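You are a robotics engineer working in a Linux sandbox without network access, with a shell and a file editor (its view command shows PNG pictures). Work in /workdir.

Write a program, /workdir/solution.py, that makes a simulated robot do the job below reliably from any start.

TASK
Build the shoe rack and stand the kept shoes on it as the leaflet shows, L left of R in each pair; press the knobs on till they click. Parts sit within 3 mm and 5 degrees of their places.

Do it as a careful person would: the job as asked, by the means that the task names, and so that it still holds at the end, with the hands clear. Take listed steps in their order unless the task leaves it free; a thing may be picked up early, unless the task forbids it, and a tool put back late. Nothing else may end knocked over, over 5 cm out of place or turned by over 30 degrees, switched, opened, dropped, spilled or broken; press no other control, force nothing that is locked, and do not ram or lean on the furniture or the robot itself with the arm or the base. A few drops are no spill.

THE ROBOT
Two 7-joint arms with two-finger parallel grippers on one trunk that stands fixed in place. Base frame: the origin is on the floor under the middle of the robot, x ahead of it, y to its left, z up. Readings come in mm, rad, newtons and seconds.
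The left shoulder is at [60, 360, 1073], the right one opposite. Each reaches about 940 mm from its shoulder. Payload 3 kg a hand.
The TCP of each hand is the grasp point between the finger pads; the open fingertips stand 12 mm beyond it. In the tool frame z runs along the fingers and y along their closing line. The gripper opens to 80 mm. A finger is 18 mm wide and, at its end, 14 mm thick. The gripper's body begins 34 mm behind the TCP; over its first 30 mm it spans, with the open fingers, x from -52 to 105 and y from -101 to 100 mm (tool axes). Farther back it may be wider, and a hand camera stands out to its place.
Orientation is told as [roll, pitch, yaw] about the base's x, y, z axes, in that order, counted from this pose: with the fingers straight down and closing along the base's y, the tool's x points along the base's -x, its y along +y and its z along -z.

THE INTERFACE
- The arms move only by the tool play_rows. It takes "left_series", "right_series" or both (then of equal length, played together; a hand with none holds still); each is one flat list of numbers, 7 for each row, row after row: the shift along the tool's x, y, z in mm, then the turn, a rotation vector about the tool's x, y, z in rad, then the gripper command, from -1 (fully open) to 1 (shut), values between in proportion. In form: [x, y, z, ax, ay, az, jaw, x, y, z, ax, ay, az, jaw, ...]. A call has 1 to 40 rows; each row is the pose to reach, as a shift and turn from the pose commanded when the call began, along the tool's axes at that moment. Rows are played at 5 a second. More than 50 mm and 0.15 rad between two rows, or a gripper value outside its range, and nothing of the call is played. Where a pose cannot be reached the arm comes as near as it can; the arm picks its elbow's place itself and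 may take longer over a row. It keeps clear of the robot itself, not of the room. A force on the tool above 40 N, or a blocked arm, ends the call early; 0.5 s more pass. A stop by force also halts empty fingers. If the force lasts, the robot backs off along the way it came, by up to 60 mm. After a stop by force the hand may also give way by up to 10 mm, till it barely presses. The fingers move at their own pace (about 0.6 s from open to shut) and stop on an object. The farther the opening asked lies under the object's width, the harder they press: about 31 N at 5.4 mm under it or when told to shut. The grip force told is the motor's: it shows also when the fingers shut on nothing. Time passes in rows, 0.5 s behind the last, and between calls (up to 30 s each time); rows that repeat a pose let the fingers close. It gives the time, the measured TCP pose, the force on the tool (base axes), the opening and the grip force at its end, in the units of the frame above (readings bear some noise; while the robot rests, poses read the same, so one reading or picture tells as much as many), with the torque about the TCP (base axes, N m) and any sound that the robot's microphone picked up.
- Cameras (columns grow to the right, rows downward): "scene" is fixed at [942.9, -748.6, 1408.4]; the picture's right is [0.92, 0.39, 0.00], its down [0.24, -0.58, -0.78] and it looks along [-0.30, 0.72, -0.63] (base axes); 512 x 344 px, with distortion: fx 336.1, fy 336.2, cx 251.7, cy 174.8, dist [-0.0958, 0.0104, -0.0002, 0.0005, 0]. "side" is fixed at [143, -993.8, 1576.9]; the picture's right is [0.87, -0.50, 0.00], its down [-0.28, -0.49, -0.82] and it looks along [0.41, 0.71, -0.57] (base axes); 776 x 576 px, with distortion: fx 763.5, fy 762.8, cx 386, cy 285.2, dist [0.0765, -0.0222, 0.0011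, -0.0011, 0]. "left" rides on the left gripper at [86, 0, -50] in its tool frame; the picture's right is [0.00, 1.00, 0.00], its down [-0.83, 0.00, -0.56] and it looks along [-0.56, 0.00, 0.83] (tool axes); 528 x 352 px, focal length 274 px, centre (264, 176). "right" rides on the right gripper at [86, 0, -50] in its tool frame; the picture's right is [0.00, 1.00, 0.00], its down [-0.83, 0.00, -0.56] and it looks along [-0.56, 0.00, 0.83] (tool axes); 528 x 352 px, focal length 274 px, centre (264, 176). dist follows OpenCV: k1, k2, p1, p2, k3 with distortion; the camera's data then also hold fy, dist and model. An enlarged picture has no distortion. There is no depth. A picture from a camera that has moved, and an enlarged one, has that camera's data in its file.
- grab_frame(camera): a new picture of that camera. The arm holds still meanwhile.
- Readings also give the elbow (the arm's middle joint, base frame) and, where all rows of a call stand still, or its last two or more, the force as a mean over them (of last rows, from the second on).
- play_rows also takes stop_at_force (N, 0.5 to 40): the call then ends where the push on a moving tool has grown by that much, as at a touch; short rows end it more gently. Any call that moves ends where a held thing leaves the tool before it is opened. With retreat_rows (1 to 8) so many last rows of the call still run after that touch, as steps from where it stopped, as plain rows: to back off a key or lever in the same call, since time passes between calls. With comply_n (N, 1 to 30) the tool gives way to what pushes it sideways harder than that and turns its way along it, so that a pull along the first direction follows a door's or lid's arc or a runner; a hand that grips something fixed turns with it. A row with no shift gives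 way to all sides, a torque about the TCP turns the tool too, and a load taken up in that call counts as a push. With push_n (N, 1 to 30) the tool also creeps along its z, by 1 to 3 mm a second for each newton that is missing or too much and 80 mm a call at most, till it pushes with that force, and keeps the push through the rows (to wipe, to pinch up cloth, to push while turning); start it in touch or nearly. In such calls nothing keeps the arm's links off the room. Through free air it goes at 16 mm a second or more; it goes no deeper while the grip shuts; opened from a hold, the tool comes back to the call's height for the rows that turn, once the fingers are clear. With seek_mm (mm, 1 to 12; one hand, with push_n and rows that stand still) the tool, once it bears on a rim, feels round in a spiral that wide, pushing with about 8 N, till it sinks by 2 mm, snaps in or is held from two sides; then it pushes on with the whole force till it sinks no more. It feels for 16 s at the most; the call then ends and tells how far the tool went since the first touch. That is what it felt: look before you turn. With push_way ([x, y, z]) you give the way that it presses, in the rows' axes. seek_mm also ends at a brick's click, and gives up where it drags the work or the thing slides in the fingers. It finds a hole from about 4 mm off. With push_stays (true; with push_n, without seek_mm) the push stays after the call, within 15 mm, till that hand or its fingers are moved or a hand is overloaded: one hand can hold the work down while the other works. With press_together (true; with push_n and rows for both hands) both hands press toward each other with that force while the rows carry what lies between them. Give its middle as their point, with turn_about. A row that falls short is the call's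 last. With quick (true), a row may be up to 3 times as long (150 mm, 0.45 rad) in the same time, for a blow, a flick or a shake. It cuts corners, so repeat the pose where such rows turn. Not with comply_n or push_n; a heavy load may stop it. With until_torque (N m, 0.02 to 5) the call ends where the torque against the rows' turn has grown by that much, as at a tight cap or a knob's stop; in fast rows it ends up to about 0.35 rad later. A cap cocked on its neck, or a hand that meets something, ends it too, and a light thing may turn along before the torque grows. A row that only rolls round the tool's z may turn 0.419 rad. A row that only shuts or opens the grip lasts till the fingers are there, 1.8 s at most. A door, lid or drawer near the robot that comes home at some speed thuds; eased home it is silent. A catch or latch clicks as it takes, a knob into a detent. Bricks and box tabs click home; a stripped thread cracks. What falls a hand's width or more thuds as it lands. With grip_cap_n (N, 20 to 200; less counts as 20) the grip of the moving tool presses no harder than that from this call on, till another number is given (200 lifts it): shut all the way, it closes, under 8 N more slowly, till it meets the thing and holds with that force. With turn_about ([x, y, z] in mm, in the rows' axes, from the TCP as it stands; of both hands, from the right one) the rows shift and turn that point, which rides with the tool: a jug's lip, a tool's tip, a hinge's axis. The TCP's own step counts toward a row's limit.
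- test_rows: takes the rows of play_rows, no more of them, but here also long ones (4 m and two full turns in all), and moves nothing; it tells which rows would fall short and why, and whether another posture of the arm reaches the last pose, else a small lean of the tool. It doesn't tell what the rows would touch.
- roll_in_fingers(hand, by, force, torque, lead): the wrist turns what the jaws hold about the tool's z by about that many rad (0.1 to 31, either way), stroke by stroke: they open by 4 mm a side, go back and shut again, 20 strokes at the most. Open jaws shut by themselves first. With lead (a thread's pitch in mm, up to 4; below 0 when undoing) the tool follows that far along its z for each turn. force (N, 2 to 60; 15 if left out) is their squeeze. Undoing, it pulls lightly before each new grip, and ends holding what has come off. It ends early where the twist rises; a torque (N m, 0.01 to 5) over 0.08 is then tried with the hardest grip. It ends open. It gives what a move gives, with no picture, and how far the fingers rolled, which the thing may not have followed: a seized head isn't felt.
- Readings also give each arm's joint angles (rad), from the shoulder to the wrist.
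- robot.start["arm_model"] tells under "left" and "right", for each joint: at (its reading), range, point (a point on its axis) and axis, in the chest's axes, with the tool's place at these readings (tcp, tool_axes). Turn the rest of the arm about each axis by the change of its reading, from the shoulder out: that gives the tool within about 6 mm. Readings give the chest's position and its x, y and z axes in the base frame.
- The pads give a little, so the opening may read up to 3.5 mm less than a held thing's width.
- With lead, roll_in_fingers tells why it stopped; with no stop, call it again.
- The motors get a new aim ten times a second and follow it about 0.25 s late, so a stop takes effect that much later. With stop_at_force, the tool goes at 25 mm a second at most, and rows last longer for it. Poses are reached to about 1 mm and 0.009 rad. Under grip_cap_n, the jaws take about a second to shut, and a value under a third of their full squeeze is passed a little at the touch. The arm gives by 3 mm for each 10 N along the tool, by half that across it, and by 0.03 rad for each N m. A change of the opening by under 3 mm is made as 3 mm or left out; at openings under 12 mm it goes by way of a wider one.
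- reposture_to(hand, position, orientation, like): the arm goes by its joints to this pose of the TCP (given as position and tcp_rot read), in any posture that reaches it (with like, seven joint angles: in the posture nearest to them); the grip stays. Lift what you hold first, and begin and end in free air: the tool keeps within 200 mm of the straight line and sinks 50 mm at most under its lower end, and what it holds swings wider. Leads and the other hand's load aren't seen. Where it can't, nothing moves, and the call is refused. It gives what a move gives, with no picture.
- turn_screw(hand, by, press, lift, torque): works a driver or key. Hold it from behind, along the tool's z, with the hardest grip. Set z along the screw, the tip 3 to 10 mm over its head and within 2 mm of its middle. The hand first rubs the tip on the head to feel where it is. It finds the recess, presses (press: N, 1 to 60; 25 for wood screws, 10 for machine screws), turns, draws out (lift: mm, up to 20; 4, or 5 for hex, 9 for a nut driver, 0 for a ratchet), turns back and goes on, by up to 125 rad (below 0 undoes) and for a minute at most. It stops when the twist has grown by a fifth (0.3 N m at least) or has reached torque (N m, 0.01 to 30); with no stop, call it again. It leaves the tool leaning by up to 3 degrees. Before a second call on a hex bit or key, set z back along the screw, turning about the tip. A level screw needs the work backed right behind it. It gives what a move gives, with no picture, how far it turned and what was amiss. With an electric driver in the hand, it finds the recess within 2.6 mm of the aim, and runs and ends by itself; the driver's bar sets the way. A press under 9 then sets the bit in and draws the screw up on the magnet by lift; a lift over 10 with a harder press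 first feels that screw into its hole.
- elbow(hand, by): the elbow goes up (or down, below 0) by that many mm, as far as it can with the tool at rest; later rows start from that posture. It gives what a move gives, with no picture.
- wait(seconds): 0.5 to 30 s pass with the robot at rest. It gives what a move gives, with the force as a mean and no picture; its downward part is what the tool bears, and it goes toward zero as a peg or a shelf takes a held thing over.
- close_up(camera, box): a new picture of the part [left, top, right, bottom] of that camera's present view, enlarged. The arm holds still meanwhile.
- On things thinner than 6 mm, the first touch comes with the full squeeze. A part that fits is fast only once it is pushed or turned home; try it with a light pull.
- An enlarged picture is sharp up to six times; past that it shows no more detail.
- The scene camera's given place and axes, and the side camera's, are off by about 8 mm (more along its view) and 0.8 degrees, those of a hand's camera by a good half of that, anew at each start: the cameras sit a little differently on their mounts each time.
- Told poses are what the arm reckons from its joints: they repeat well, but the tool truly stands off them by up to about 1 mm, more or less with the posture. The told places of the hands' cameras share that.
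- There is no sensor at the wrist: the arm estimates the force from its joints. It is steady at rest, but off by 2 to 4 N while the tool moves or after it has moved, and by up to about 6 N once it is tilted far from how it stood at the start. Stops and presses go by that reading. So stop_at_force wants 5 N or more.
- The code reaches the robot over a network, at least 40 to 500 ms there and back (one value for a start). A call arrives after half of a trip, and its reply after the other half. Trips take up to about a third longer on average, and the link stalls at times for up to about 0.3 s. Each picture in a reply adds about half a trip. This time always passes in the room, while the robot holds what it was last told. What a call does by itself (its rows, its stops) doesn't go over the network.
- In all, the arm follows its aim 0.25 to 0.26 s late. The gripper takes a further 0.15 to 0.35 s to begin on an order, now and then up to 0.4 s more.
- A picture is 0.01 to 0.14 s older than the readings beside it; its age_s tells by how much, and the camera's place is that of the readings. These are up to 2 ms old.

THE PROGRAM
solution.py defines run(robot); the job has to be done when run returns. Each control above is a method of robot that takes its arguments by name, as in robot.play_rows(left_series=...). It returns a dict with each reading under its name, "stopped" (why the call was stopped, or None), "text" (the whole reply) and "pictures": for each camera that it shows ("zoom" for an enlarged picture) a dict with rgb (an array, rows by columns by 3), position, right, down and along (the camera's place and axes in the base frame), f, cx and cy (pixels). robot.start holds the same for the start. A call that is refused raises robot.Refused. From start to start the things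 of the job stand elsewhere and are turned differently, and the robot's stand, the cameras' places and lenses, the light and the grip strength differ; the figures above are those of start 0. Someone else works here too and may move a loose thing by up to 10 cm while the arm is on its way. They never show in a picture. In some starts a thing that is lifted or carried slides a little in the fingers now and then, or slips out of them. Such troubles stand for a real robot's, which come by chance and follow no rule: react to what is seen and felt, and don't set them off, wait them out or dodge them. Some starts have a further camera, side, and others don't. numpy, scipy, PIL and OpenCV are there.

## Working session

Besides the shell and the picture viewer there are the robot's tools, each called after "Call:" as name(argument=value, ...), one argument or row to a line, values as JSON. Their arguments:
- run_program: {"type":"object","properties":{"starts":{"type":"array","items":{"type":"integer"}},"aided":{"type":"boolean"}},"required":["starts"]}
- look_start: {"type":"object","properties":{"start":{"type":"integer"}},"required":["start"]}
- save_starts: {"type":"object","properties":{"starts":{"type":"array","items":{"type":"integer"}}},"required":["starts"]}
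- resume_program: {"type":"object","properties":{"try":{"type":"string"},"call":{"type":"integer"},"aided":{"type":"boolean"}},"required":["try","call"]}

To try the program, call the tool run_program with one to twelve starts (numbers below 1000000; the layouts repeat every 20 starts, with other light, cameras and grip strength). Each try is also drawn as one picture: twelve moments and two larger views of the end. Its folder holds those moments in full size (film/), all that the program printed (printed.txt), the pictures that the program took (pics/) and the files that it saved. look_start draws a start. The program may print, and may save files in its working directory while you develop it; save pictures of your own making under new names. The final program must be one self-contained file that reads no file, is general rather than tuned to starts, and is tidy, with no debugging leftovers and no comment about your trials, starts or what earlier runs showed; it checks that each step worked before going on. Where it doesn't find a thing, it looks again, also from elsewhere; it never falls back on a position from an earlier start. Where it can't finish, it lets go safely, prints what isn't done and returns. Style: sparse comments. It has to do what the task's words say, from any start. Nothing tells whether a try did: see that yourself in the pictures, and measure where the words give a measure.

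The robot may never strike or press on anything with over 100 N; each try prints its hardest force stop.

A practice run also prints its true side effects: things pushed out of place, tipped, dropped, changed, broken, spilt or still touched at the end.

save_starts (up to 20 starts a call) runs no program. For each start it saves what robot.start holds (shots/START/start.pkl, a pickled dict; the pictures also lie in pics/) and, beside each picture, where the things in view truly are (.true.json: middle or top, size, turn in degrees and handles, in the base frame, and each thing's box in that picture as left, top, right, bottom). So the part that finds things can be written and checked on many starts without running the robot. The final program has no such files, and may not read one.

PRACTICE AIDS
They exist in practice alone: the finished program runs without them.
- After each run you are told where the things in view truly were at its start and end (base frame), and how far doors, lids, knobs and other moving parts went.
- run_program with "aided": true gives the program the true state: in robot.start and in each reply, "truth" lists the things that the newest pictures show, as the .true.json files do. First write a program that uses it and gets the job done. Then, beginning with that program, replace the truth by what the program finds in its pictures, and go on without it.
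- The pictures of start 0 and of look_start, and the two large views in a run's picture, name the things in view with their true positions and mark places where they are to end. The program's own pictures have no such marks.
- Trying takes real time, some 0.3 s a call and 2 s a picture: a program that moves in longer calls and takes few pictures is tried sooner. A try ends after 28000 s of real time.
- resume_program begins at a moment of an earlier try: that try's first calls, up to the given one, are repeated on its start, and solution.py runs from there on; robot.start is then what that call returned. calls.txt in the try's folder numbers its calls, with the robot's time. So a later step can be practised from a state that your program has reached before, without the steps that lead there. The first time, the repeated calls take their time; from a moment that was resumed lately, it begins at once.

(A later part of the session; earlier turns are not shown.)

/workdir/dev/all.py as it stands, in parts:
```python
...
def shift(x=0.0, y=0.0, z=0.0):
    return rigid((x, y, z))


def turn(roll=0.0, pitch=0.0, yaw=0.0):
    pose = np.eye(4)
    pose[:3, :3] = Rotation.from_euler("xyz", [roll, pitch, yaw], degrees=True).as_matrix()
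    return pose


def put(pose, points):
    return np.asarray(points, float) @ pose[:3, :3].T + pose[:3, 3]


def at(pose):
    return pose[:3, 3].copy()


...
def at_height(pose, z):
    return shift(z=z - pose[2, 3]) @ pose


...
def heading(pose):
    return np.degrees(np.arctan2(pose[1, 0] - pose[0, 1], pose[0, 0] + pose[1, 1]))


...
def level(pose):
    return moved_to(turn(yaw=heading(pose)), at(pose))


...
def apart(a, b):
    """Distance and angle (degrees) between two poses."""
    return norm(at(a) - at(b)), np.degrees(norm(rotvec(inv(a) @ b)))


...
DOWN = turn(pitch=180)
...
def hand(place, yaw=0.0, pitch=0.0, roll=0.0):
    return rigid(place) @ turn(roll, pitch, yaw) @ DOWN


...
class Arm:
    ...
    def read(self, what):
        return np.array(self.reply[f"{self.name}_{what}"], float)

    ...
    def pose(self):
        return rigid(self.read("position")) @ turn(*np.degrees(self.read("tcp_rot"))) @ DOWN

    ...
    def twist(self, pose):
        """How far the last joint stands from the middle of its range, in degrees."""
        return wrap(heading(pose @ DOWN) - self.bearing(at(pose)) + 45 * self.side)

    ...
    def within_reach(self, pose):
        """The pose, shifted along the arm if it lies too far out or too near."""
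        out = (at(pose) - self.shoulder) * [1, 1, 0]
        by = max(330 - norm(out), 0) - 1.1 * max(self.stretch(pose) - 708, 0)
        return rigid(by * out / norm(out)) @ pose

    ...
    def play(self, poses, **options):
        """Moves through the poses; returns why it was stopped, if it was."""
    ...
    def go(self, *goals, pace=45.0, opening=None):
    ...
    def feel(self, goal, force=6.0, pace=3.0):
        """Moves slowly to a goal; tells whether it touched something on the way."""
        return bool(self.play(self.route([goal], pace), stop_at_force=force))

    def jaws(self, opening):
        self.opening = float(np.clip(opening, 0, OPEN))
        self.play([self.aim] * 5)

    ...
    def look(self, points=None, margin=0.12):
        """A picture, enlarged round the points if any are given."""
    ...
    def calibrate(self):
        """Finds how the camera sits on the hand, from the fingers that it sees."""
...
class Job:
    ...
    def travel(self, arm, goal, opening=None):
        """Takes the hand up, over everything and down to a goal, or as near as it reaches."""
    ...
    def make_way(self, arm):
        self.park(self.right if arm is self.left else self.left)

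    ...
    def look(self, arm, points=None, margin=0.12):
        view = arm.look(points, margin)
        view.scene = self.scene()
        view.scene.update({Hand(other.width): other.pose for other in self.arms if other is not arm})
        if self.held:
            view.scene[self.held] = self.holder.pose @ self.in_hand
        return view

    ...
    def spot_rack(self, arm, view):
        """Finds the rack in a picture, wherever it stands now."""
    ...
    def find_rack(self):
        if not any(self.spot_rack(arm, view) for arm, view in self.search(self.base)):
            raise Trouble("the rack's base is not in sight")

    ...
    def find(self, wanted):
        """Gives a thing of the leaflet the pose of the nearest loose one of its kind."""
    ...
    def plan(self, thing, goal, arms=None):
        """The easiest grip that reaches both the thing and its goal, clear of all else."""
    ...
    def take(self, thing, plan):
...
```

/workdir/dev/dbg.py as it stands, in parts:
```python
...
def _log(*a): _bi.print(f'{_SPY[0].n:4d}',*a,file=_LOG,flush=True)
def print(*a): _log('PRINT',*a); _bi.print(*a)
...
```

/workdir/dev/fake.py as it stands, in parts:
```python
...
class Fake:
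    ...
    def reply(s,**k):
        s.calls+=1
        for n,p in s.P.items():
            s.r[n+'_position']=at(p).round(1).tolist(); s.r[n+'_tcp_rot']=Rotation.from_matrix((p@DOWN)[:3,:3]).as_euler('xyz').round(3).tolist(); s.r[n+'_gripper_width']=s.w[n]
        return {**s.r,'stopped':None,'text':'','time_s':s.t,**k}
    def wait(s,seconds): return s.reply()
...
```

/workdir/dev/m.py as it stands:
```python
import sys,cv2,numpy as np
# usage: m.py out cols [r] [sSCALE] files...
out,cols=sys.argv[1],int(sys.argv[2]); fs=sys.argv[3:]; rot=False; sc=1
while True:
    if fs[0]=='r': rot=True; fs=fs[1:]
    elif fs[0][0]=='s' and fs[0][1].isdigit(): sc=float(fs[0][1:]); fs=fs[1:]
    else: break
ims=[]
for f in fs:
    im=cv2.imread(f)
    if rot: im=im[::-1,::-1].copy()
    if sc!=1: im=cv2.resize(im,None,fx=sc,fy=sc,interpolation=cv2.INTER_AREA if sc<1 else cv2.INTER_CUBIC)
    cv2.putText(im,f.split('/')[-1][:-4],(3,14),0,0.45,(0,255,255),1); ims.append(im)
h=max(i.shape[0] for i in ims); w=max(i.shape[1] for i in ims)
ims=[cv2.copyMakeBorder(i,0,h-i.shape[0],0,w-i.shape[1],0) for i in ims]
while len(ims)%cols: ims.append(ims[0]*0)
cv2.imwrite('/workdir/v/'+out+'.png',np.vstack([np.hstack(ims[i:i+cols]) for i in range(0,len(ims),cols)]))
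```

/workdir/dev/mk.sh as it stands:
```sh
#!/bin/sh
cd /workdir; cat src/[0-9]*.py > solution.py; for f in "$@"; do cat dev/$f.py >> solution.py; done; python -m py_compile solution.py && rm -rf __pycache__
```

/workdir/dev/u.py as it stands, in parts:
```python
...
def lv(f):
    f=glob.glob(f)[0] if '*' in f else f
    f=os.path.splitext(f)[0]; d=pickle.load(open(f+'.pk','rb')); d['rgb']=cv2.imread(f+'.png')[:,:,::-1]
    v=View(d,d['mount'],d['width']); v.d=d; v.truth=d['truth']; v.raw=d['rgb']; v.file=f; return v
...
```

View /workdir/runs/014_start1/film.png

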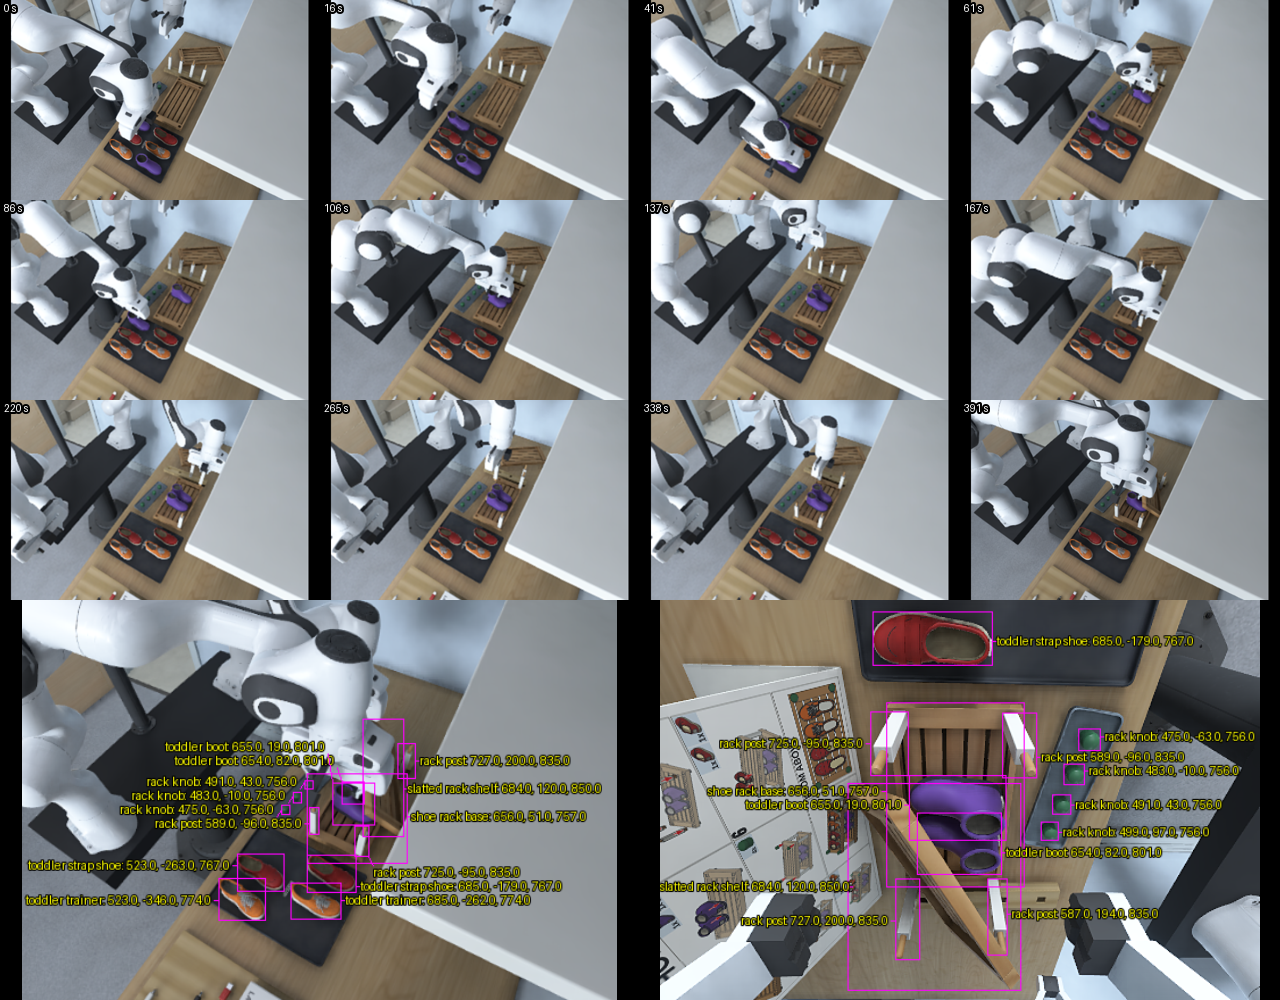

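```bash
cd /workdir/dev; R=../runs/014_start1; python m.py a 3 s0.8 $R/v076*.png $R/v077*.png $R/v081*.png $R/v082*.png $R/v084*.png $R/v089*.png; python - <<'E'
from u import *
for r,a in(('1',range(74,90)),('6',range(70,135)),('18',range(70,100))):
  last=None
  for n in a:
    v=lv(f'../runs/014_start{r}/v{n:03d}*.png')
    for t in v.truth:
        if 'shelf' in t['name'] and t!=last: print(r,n,v.file[-20:],t['centre'],t['yaw'],t['tilt']); last=t
E
cd ..; dev/lg 014_start6 172 260 "shelf|left|right|PRINT"; dev/lg 014_start18 20 220 "inspect|shelf|PRINT|lower"; dev/lg 014_start14 170 220
```

```text
1 74 014_start1/v074_take [629.0, 494.0, 751.0] 124.0 0
1 76 76_take-measure_held [629.0, 493.0, 751.0] 124.0 0
1 77 tart1/v077_fit_shelf [581.0, 278.0, 947.0] 1.0 4
1 81 tart1/v081_fit_shelf [655.0, 49.0, 945.0] 0.0 4
1 85 tart1/v085_fit_shelf [659.0, 46.0, 923.0] 0.0 4
1 89 tart1/v089_fit_shelf [655.0, 36.0, 923.0] 1.0 2
6 70 070_fit_post-line_up [521.0, 493.0, 751.0] -100.0 0
6 79 tart6/v079_fit_shelf [516.0, 326.0, 960.0] 179.0 1
6 83 tart6/v083_fit_shelf [586.0, 98.0, 955.0] 179.0 1
6 85 t_shelf-corner_views [586.0, 99.0, 955.0] 179.0 1
6 87 tart6/v087_fit_shelf [589.0, 100.0, 930.0] 177.0 2
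6 91 tart6/v091_fit_shelf [586.0, 100.0, 925.0] 178.0 1
6 92 tart6/v092_fit_shelf [521.0, 332.0, 956.0] 179.0 5
6 96 tart6/v096_fit_shelf [586.0, 100.0, 955.0] 179.0 5
6 100 tart6/v100_fit_shelf [587.0, 92.0, 932.0] 178.0 3
6 104 tart6/v104_fit_shelf [587.0, 83.0, 928.0] 178.0 3
6 105 tart6/v105_fit_shelf [522.0, 313.0, 960.0] 178.0 5
6 107 t_shelf-corner_views [522.0, 313.0, 960.0] 178.0 5
6 109 tart6/v109_fit_shelf [587.0, 82.0, 961.0] 178.0 5
6 113 tart6/v113_fit_shelf [589.0, 100.0, 930.0] 178.0 2
6 117 tart6/v117_fit_shelf [586.0, 100.0, 925.0] 179.0 0
6 118 tart6/v118_fit_shelf [586.0, 100.0, 890.0] 179.0 2
6 119 _start6/v119_inspect [586.0, 100.0, 890.0] 179.0 0
6 128 014_start6/v128_take [587.0, 100.0, 890.0] 179.0 0
6 131 1_line_up-watch_rack [584.0, 70.0, 899.0] 176.0 8
18 70 start18/v070_inspect [575.0, 485.0, 751.0] -86.0 0
18 93 93_take-measure_held [575.0, 486.0, 751.0] -86.0 0
18 94 art18/v094_fit_shelf [482.0, 332.0, 959.0] -179.0 1
18 98 art18/v098_fit_shelf [556.0, 99.0, 956.0] -180.0 1
 172 PRINT off post 0.9191919191919192 3.3954307971956523 0.6272706844265838
 177 fit96 take shelf [76] s0.91 [-1.2 2.5 -0.1] [-0.1 0. -0.2] err [-0.9 0.4] z -0.2 yaw 0.1 tilt 0.1/0
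 179 fit97 take shelf [76, 77] s0.91 [-0. -0.1 -0.3] [-0.2 -0.1 -0.1] err [-0.8 0.4] z -0.5 yaw 0.1 tilt 0.2/0
 182 take-feel left [506.4, 415.1, 763.3] [0. 0. -10.] F [2.0, -0.8, 0.1] w 25.6 0.1 t390
 183 take-jaws left [506.3, 415.5, 763.1] [0. 0. -10.] F [1.6, -1.9, 0.0] w 10.1 31.0 t392
 184 fit98 take-held shelf [78] s1.00 [-0. -0.2 0.1] [-0.1 -0.4 -0.2] err [-1.1 0.1] z -0.5 yaw 0.3 tilt 0.4/0
 192 fit100 fit_shelf-rack [80, 81, 82] s0.88 [0.2 0.9 -2.] [-0. 0.1 -0.] err [0.1 0.1] z -2.2 yaw -0.1 tilt 0.1/0
 197 fit101 fit_shelf-held shelf [83, 84, 85, 86] s0.58 [-3.4 -1.7 -3.1] [3.3 0.2 -1.1] err [-2.6 -0.5] z -1.5 yaw 1.0 tilt 3.4/1
 202 fit102 fit_shelf-held shelf [87, 88, 89, 90] s0.69 [1.4 1.8 1.7] [-1.3 -0.1 1.1] err [-0.7 -0.3] z -1.7 yaw 0.7 tilt 1.2/2
 205 lower-feel left [507.3, 103.2, 921.2] [2. 0. -92.] F [0.7, -1.3, -3.5] w 10.1 30.9 TOUCH t424
 206 PRINT the shelf did not go down on the posts
 213 fit104 fit_shelf-rack [93, 94, 95] s0.73 [0.2 1.5 -2.] [-0.1 0. 0.] err [-0.1 -0.2] z -2.3 yaw -0.1 tilt 0.1/0
 218 fit105 fit_shelf-held shelf [96, 97, 98, 99] s0.32 [7. -0.8 -0.5] [2.4 2.2 -1.] err [-1.4 9.] z -2.3 yaw 1.0 tilt 3.4/5
 223 fit106 fit_shelf-held shelf [100, 101, 102, 103] s0.44 [9.3 -0.2 1.5] [-0.5 0.7 0.3] err [-0.6 17.1] z -4.6 yaw 0.6 tilt 0.9/3
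 226 lower-feel left [508.1, 87.3, 911.5] [4. -2. -92.] F [1.0, -2.2, -2.4] w 9.7 30.6 TOUCH t448
 227 PRINT the shelf did not go down on the posts
 234 fit108 fit_shelf-rack [106, 107, 108] s0.73 [0.1 1.4 -2.] [-0.1 0.1 0.] err [-0.2 -0.2] z -2.2 yaw -0.1 tilt 0.1/0
 239 fit109 fit_shelf-held shelf [109, 110, 111, 112] s0.58 [-17. -0.7 -2.5] [-1. -3.5 -0.4] err [-2.7 0.4] z -1.9 yaw 1.1 tilt 3.8/5
 244 fit110 fit_shelf-held shelf [113, 114, 115, 116] s0.71 [1. 2.3 2.2] [-1.5 -0.4 1.3] err [0.1 -0.4] z -2.0 yaw -0.3 tilt 1.5/2
 247 lower-feel left [507.3, 102.7, 899.4] [2. 1. -91.] F [-0.1, -1.4, 1.2] w 9.7 30.9 t473
 254 fit112 inspect shelf [120] s0.79 [-3.3 -2.1 -1.4] [0.5 -0.2 -1.5] err [0. -1.2] z -0.8 yaw 0.3 tilt 0.5/0
 254 PRINT off shelf 0.7851801742905715 4.103621859477854 1.588889877741627
 41 lower-feel right [519.4, 133.8, 842.9] [0. -0. 91.] F [1.3, -1.2, 0.0] w 46.7 38.1 TOUCH t63
 46 fit22 inspect boot L [24] s0.83 [-3.1 3.1 -0.1] [0. 0. 0.2] err [-2.2 1.7] z -2.4 yaw 0.0 tilt 0.2/0
 46 PRINT off boot L 0.8282126370424517 4.421862384275536 0.18220181033211336
 68 lower-feel right [519.9, 71.1, 843.9] [0. 0. 91.] F [0.2, -1.1, 0.9] w 46.7 34.5 TOUCH t116
 73 fit39 inspect boot R [36] s0.86 [-3.4 2.5 0.1] [-0.1 -0. 0.4] err [-2.1 0.] z -2.0 yaw 0.2 tilt 0.2/0
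 73 PRINT off boot R 0.8630969688906537 4.1923730368268215 0.4169685948295407
 93 lower-feel left [625.1, -44.0, 881.9] [0. 0. -89.] F [-0.8, 2.2, 3.7] w 17.1 40.9 t173
 98 fit52 inspect-spot_rack base [45] s0.25 [6.6 -4.3 -9.1] [0.1 0. -2.7] err [32.1 -141.] z -9.3 yaw -3.7 tilt 0.1/0
 99 fit53 inspect-spot_rack base [46] s0.29 [2. 5.6 -1.6] [0. 0. 1.1] err [27.5 18.8] z -1.9 yaw 0.1 tilt 0.0/0
 100 fit54 inspect-spot_rack base [47] s0.21 [2.7 2.5 -5.3] [0. 0. -0.6] err [230.1 -68.4] z -5.5 yaw -54.1 tilt 0.1/0
 103 fit56 inspect post [49] s0.83 [0. -0.7 -0.5] [0.3 0.3 0.6] err [0.6 -1.2] z -1.5 yaw 0.4 tilt 0.3/0
 122 lower-feel left [622.2, 250.1, 880.2] [-0. 0. -89.] F [-0.5, 3.3, 5.2] w 17.1 41.5 t231
 127 fit69 inspect-spot_rack base [58] s0.27 [-0.8 1.9 1.7] [-0. 0. -2.5] err [22.2 35.6] z 1.5 yaw -3.5 tilt 0.0/0
 128 fit70 inspect-spot_rack base [59] s0.31 [0.6 -14.1 -1.] [0. -0. 1.2] err [-3.4 163.5] z -1.2 yaw 0.2 tilt 0.0/0
 129 fit71 inspect-spot_rack base [60] s0.25 [-0.2 -15. -5.] [0. -0. -0.4] err [248.2 -227.1] z -5.3 yaw 53.6 tilt 0.0/0
 132 fit73 inspect post [62] s0.92 [0.4 -0.7 -0.2] [0.1 0. -0.4] err [-0.9 -0.4] z -1.0 yaw -0.6 tilt 0.2/0
 151 lower-feel left [489.4, -45.2, 881.5] [0. 0. -89.] F [-1.9, 2.4, 3.9] w 17.1 41.2 t288
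 156 fit85 inspect-spot_rack base [71] s0.26 [0.7 -0. -1.2] [0. -0. -2.7] err [25.7 -137.4] z -1.4 yaw -6.2 tilt 0.0/0
 157 fit86 inspect-spot_rack base [72] s0.36 [3. 5.8 -1.2] [0. 0. 0.7] err [28.1 18.5] z -1.4 yaw -0.3 tilt 0.0/0
 158 fit87 inspect-spot_rack base [73] s0.18 [3.4 3.5 -4.3] [-0. -0. 0.3] err [230.9 -68.9] z -4.5 yaw -53.2 tilt 0.0/0
 161 fit89 inspect post [75] s0.94 [0.3 -0.2 -0.6] [0. -0.1 -0.] err [0.1 -0.] z -0.8 yaw -0.3 tilt 0.2/0
 181 lower-feel left [485.3, 248.4, 881.5] [0. 1. -89.] F [2.3, 1.3, -0.6] w 17.1 41.0 TOUCH t347
 186 fit101 inspect-spot_rack base [84] s0.22 [2.7 2.2 -2.] [-0. 0. 0.9] err [26.9 137.9] z -2.2 yaw -0.1 tilt 0.0/0
 187 fit102 inspect-spot_rack base [85] s0.28 [4.9 0.1 -2.1] [-0. 0. 0.9] err [29. -2.2] z -2.4 yaw -0.1 tilt 0.0/0
 188 fit103 inspect-spot_rack base [86] s0.26 [0.1 -6.8 -12.6] [0. -0. -0.] err [212. -241.] z -12.8 yaw 44.0 tilt 0.0/0
 191 fit105 inspect post [88] s0.94 [-0. -0.3 -1.3] [0. -0.3 -0.1] err [-0.4 -0.7] z -1.4 yaw 0.6 tilt 0.2/0
 196 fit107 take shelf [91] s0.92 [0.6 0.2 -0.2] [0. -0. -0.] err [-1. -0.3] z -0.6 yaw 0.1 tilt 0.0/0
 198 fit108 take shelf [91, 92] s0.96 [-0.2 0.7 -0.5] [-0.1 0. 0.] err [-0.4 -0.1] z -1.1 yaw 0.1 tilt 0.1/0
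 203 fit109 take-held shelf [93] s0.99 [0. -0.2 0.5] [-0.1 0.1 -0.4] err [-0.9 -0.6] z -1.5 yaw 0.4 tilt 0.1/0
 211 fit111 fit_shelf-rack [95, 96, 97] s0.84 [0.2 0.8 -2.9] [-0.3 -0.1 -0.] err [0.1 -4.3] z -3.2 yaw -0.3 tilt 0.3/0
 216 fit112 fit_shelf-held shelf [98, 99, 100, 101] s0.65 [-2.6 0.6 1.] [0.7 -0.5 0.2] err [0.3 -2.1] z -3.3 yaw 0.6 tilt 0.8/1
 170 fit90 rack [70] s0.74 [-0.7 -1.8 0.2] [0.3 0.1 0.4] err [-1.5 -0.2] z -0.0 yaw -0.1 tilt 0.3/0
 171 fit91 inspect post [71] s0.92 [1.4 0.9 -1.9] [-0.3 0.1 -0.5] err [-0.5 -0.1] z -1.1 yaw -0.5 tilt 0.2/0
 171 PRINT off post 0.9191919191919192 2.532028769672068 0.5759505797817285
 176 fit93 take shelf [74] s0.96 [0.4 -0.2 -0.4] [-0. 0. -0.1] err [-0.5 0.] z -0.8 yaw 0.3 tilt 0.1/0
 178 fit94 take shelf [74, 75] s0.96 [0.1 0. -0.1] [-0.1 0. 0.] err [-0.4 0.] z -0.9 yaw 0.4 tilt 0.1/0
 180 travel-go left [475.3, 441.9, 784.4] [-0. 0. -87.] F [0.9, -1.3, 1.0] w 25.7 0.1 stopped in row 4 (left hand): the arm was blocked (forearm on something outside); th
 180 PRINT stopped in row 4 (left hand): the arm was blocked (forearm on something outside); the commanded pose is now the measured one
 182 fit95 take shelf [76] s0.97 [-0.1 -0.4 -0.1] [-0.1 0. -0.] err [-0.5 -0.3] z -1.0 yaw 0.3 tilt 0.1/0
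 184 fit96 take shelf [76, 77] s0.96 [-0. 0.1 0.1] [-0. 0. 0.] err [-0.5 -0.3] z -0.9 yaw 0.4 tilt 0.0/0
 187 take-feel left [474.5, 441.1, 770.4] [0. 0. -87.] F [0.8, -0.9, 0.1] w 25.9 0.1 stopped in row 4 (left hand): the arm was blocked (forearm on something outside); the
 188 PRINT the fingers met something over the shelf
 193 fit98 take shelf [80] s0.97 [0.7 0.6 -0.3] [-0. 0. -0.1] err [-0.5 0.6] z -0.8 yaw 0.4 tilt 0.1/0
 195 fit99 take shelf [80, 81] s0.98 [0.1 -0.5 -0.4] [-0.1 0. 0.] err [-0.4 0.1] z -1.1 yaw 0.4 tilt 0.1/0
 197 travel-go left [475.4, 443.7, 788.7] [-0. 0. -86.] F [1.2, -1.7, -0.9] w 25.9 0.1 stopped in row 3 (left hand): the arm was blocked (forearm on something outside); t
 197 PRINT stopped in row 3 (left hand): the arm was blocked (forearm on something outside); the commanded pose is now the measured one
```

View /workdir/v/a.png

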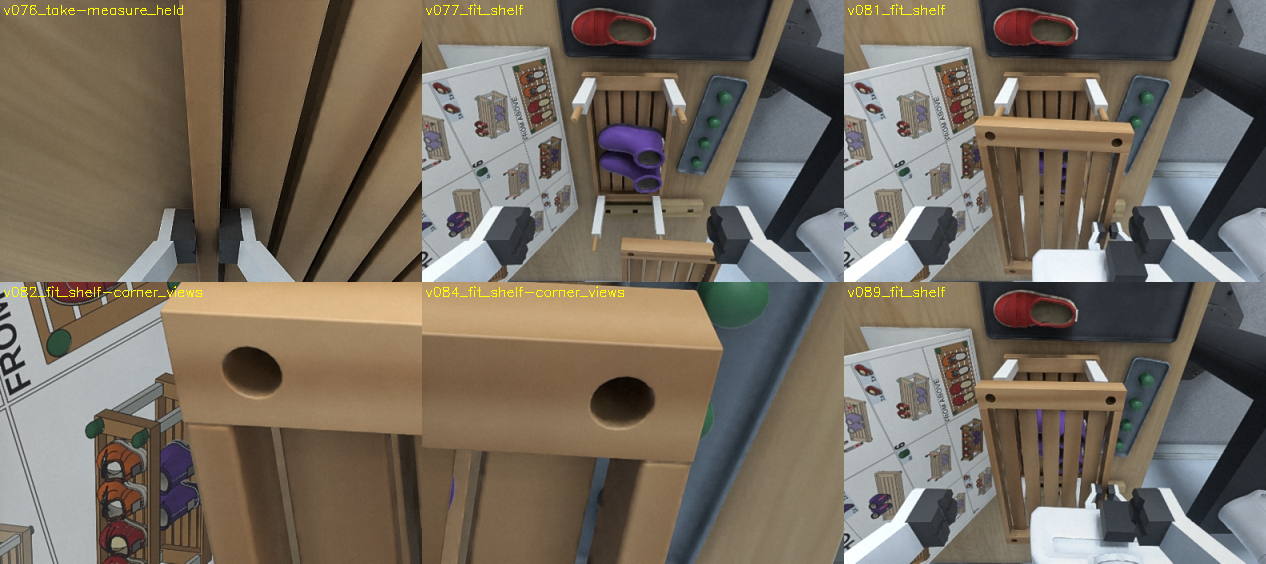

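```bash
cd /workdir; dev/lg 014_start6 255 285; dev/lg 014_start18 213 262; grep -n "" runs/014_start14/calls.txt | sed -n '178,181p' | cut -c1-300; ls runs/014_start14/film runs/014_start6/film | tr '\n' ' '
```

```text
 258 fit117 take knob [122] s0.99 [-1.2 0.4 -0.3] [0. -0. -9.4] err [-0.5 -0.1] z 0.2 yaw 0.0 tilt 0.0/0
 260 fit118 take knob [122, 123] s0.77 [-1.4 0.9 0.6] [0. -0. -7.5] err [-1.8 0.8] z 0.8 yaw -0.0 tilt 0.0/0
 263 take-feel left [403.1, 40.8, 763.7] [-0. 0. -31.] F [2.1, -0.4, -0.4] w 40.0 0.1 t508
 264 take-jaws left [403.0, 40.8, 763.8] [-0. 0. -31.] F [2.2, -0.3, -0.4] w 23.4 31.0 t510
 265 fit119 take-held knob [124] s0.80 [0. -0.4 1.1] [0.1 1.6 -0.] err [-2.3 1.5] z -1.3 yaw 0.0 tilt 1.6/0
 268 fit120 rack [125] s0.75 [-3.3 -1. -0.4] [0.3 -0.1 -1.5] err [0.1 -0.2] z -0.6 yaw 0.3 tilt 0.3/0
 271 fit121 line_up-held knob [126, 127] s0.89 [-0. -0.9 0.6] [0.3 -1.7 0.1] err [-0.9 1.7] z -1.6 yaw 0.0 tilt 1.9/0
 271 fit122 line_up-rack [126] s0.95 [-1.9 1.3 -0.] [0. -0. -0.] err [-1.8 1.1] z -0.3 yaw 0.2 tilt 0.0/0
 273 lower-feel left [650.9, -47.2, 921.2] [0. -0. -91.] F [-0.8, 0.2, 5.0] w 23.4 31.2 t529
 274 fit_knob left [652.0, -47.5, 915.0] [0. -1. -91.] F [-2.0, 0.7, 20.4] w 23.4 31.3 snap t532
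 276 PRINT the left arm fell short
 279 fit123 take knob [128] s0.88 [-1.7 2.2 0.4] [-0. 0. -0.6] err [2.3 2.7] z -5.6 yaw 0.0 tilt 0.0/0
 281 fit124 take knob [128, 129] s0.94 [1.3 -1.7 1.9] [-0. -0. 0.7] err [1.5 0.7] z -3.7 yaw -0.0 tilt 0.0/0
 284 take-feel right [652.2, -47.2, 917.2] [-1. 0. 59.] F [0.7, -1.0, 1.3] w 40.0 0.0 t558
 285 take-jaws right [652.1, -47.0, 917.3] [-1. 0. 59.] F [0.5, -0.9, 1.3] w 23.0 31.3 t560
 216 fit112 fit_shelf-held shelf [98, 99, 100, 101] s0.65 [-2.6 0.6 1.] [0.7 -0.5 0.2] err [0.3 -2.1] z -3.3 yaw 0.6 tilt 0.8/1
 221 fit113 fit_shelf-held shelf [102, 103, 104, 105] s0.76 [0.1 0.2 0.4] [-0.1 0. 0.1] err [0.6 -2.3] z -2.8 yaw -0.4 tilt 0.2/0
 224 lower-feel left [476.3, 101.0, 900.9] [1. 0. -90.] F [-0.1, 2.9, 4.3] w 9.9 40.3 t411
 230 fit114 rack [108] s0.79 [-1.6 3. -1.4] [0. -0.2 0.1] err [-1.5 -1.3] z -1.7 yaw -0.1 tilt 0.2/0
 231 fit115 inspect shelf [109] s0.84 [0.9 -0.9 0.8] [0. 0.2 -0.2] err [-0. -1.2] z -0.8 yaw -0.4 tilt 0.1/0
 236 fit120 take knob [111] s1.00 [-3.2 -1. -0.5] [-0. -0. 18.3] err [-4.2 -1.8] z 0.0 yaw -0.0 tilt 0.0/0
 238 fit121 take knob [111, 112] s1.00 [1.2 0.6 -1.] [0. -0. -4.8] err [-3. -1.3] z -1.0 yaw -0.0 tilt 0.0/0
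 241 take-feel right [395.3, 31.9, 763.5] [-0. 0. 26.] F [1.9, -1.1, -0.1] w 39.5 0.0 t448
 242 take-jaws right [394.8, 32.2, 763.4] [-0. 0. 26.] F [1.7, -1.0, -0.2] w 23.2 40.8 t450
 243 fit122 take-held knob [113] s0.98 [-0. 0.4 1.3] [-0.1 -6.8 -0.] err [-2.5 -0.1] z -3.2 yaw -0.0 tilt 6.8/1
 246 fit123 rack [114] s0.85 [-2.5 1.1 -1.4] [0.3 0.1 -0.] err [-4. -0.2] z -1.6 yaw -0.2 tilt 0.3/0
 249 fit124 line_up-held knob [115, 116] s0.71 [-0. 0.5 -1.] [-0.2 0.6 0.] err [-1.7 -2.5] z -1.1 yaw -0.0 tilt 0.6/1
 249 fit125 line_up-rack [115] s1.00 [1. -3.9 -0.] [0. 0. -0.] err [-3. -4.1] z -0.3 yaw -0.2 tilt 0.0/0
 251 lower-feel right [623.7, -46.9, 921.5] [-0. -0. 61.] F [1.7, -0.4, 4.0] w 23.2 41.3 t466
 252 fit_knob right [625.5, -46.3, 919.7] [-0. -1. 61.] F [-0.3, -2.2, 24.4] w 23.2 40.9 snap t469
 254 PRINT the right arm fell short
 256 fit126 take knob [117] s1.00 [-0.9 0.9 -0.1] [-0. -0. 1.7] err [-1.4 -2.7] z -2.8 yaw 0.0 tilt 0.0/0
 258 fit127 take knob [117, 118] s1.00 [0.1 0.1 0.] [0. -0. 0.9] err [-1.4 -2.5] z -2.8 yaw 0.0 tilt 0.0/0
 261 take-feel right [624.0, -45.8, 918.4] [-0. -1. 61.] F [1.4, -0.8, 0.1] w 39.9 0.1 t486
 262 take-jaws right [624.1, -45.8, 918.5] [-0. -1. 61.] F [1.4, -1.0, 0.1] w 23.2 41.2 t488
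178:178 365.8 s close_up
179:179 368.1 s play_rows
180:180 369.4 s play_rows
181:181 372.4 s play_rows
runs/014_start14/film: 00_0s.png 01_17s.png 02_42s.png 03_65s.png 04_92s.png 05_112s.png 06_143s.png 07_173s.png 08_228s.png 09_275s.png 10_350s.png 11_406s.png  runs/014_start6/film: 00_0s.png 01_26s.png 02_65s.png 03_94s.png 04_122s.png 05_154s.png 06_210s.png 07_270s.png 08_340s.png 09_426s.png 10_558s.png 11_660s.png 
```

View /workdir/runs/014_start14/film.png

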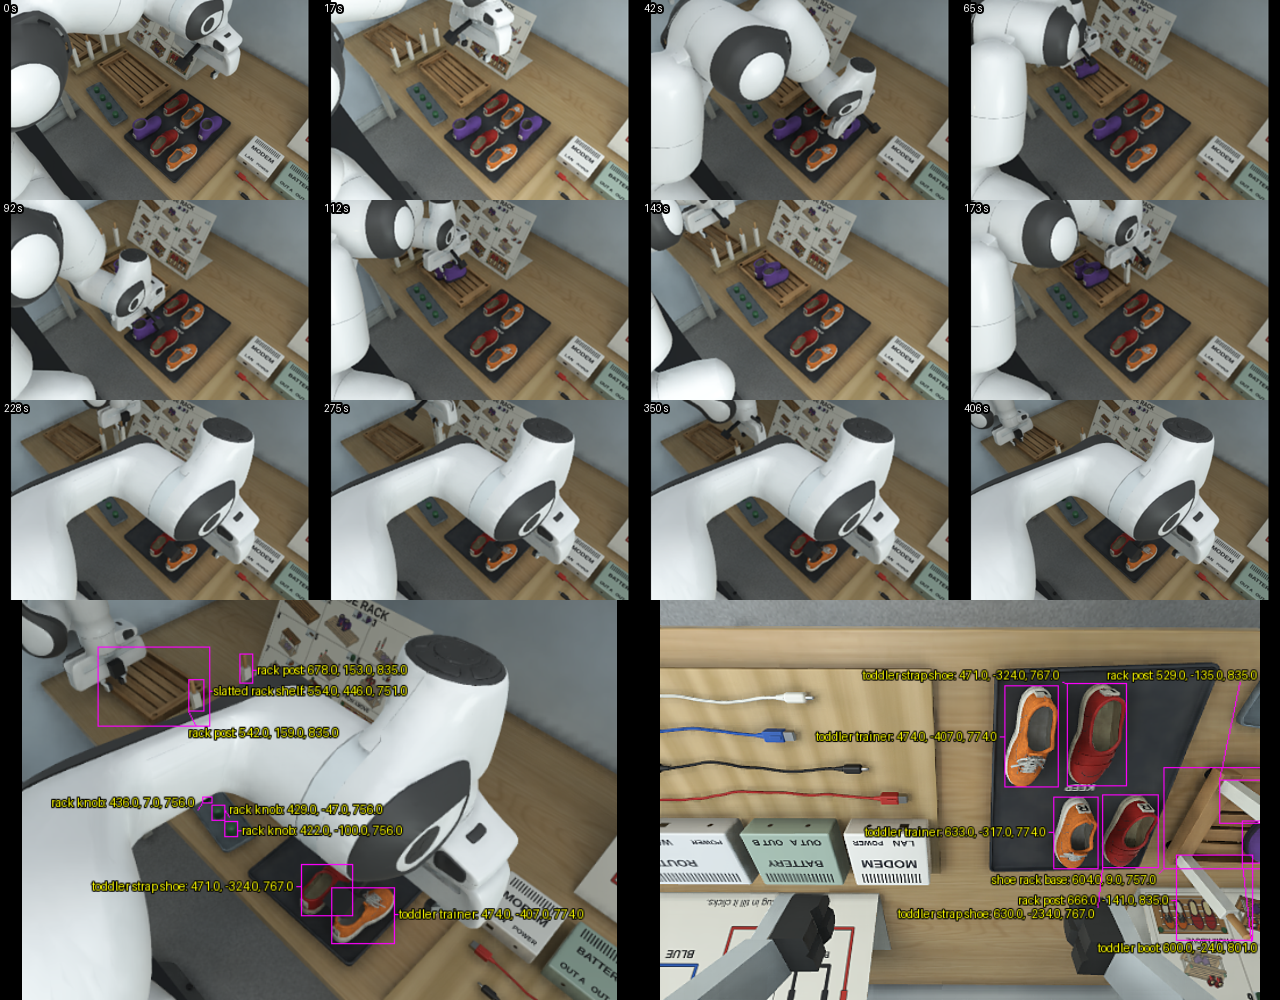

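```bash
cd /workdir
cat > dev/x14.py <<'E'

def _run(robot):
    J=Job(robot)
    def el(a,t=''): _log(t,a.name,at(a.pose),round(heading(a.pose@DOWN)),'elbow',a.read('elbow'),a.read('joint angles').tolist())
    for a in J.arms:
        a.go(hand((520, 230 * a.side, 1100), 0, 10)); _log('cal',a.calibrate()); el(a)
    if not J.spot_rack(J.left, J.look(J.left)): J.find_rack()
    B=level(J.base.pose)
    for a in (J.right,J.left):
        J.make_way(a)
        for yaw,z,back in [(0,1060,40),(0,930,0),(-90,1020,20),(-45,980,0),(45,980,0),(80,1020,20)]:
            p=a.within_reach(at_height(B@turn(yaw=yaw*a.side)@hand((-back,0,0)),z))
            if abs(a.twist(p))>150: continue
            J.travel(a,p); el(a); J.look(a,put(B,J.base.bounds),0.03)
    a=J.left; S=[t for t in J.places if t.kind=='shelf'][0]
    J.find(S); el(a); J.way=J.plan(S,B@J.places[S])
    try: J.take(S,J.way)
    except Trouble as t:
        print(t); el(a,'trouble'); r=robot.elbow(hand='left',by=200); a.reply=r; _log(r['text'][:300]); el(a,'up'); J.take(S,J.way)
    el(a); g=a.aim; J.look(a)
    r=robot.elbow(hand='left',by=200); a.reply=r; _log(r['text'][:300]); el(a,'up'); _log(apart(a.pose,a.aim))
    a.go(shift(z=100)@g,pace=20); J.look(a); r=robot.wait(seconds=1); _log(r['left_wrist_force'],r['left_torque'],r['left_gripper_width'],r['left_finger_force'])
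    a.go(shift(z=-15)@g,pace=20); J.look(a); a.feel(shift(z=-32)@g)
    a.play([a.aim]*5,push_n=10); _log(a.reply['text'][:500]); a.jaws(25); _log(at(a.pose)); a.play([shift(z=30)@a.aim]*4); _log(at(a.pose))
E
dev/mk.sh dbg x14
```

```text
(no output)
```

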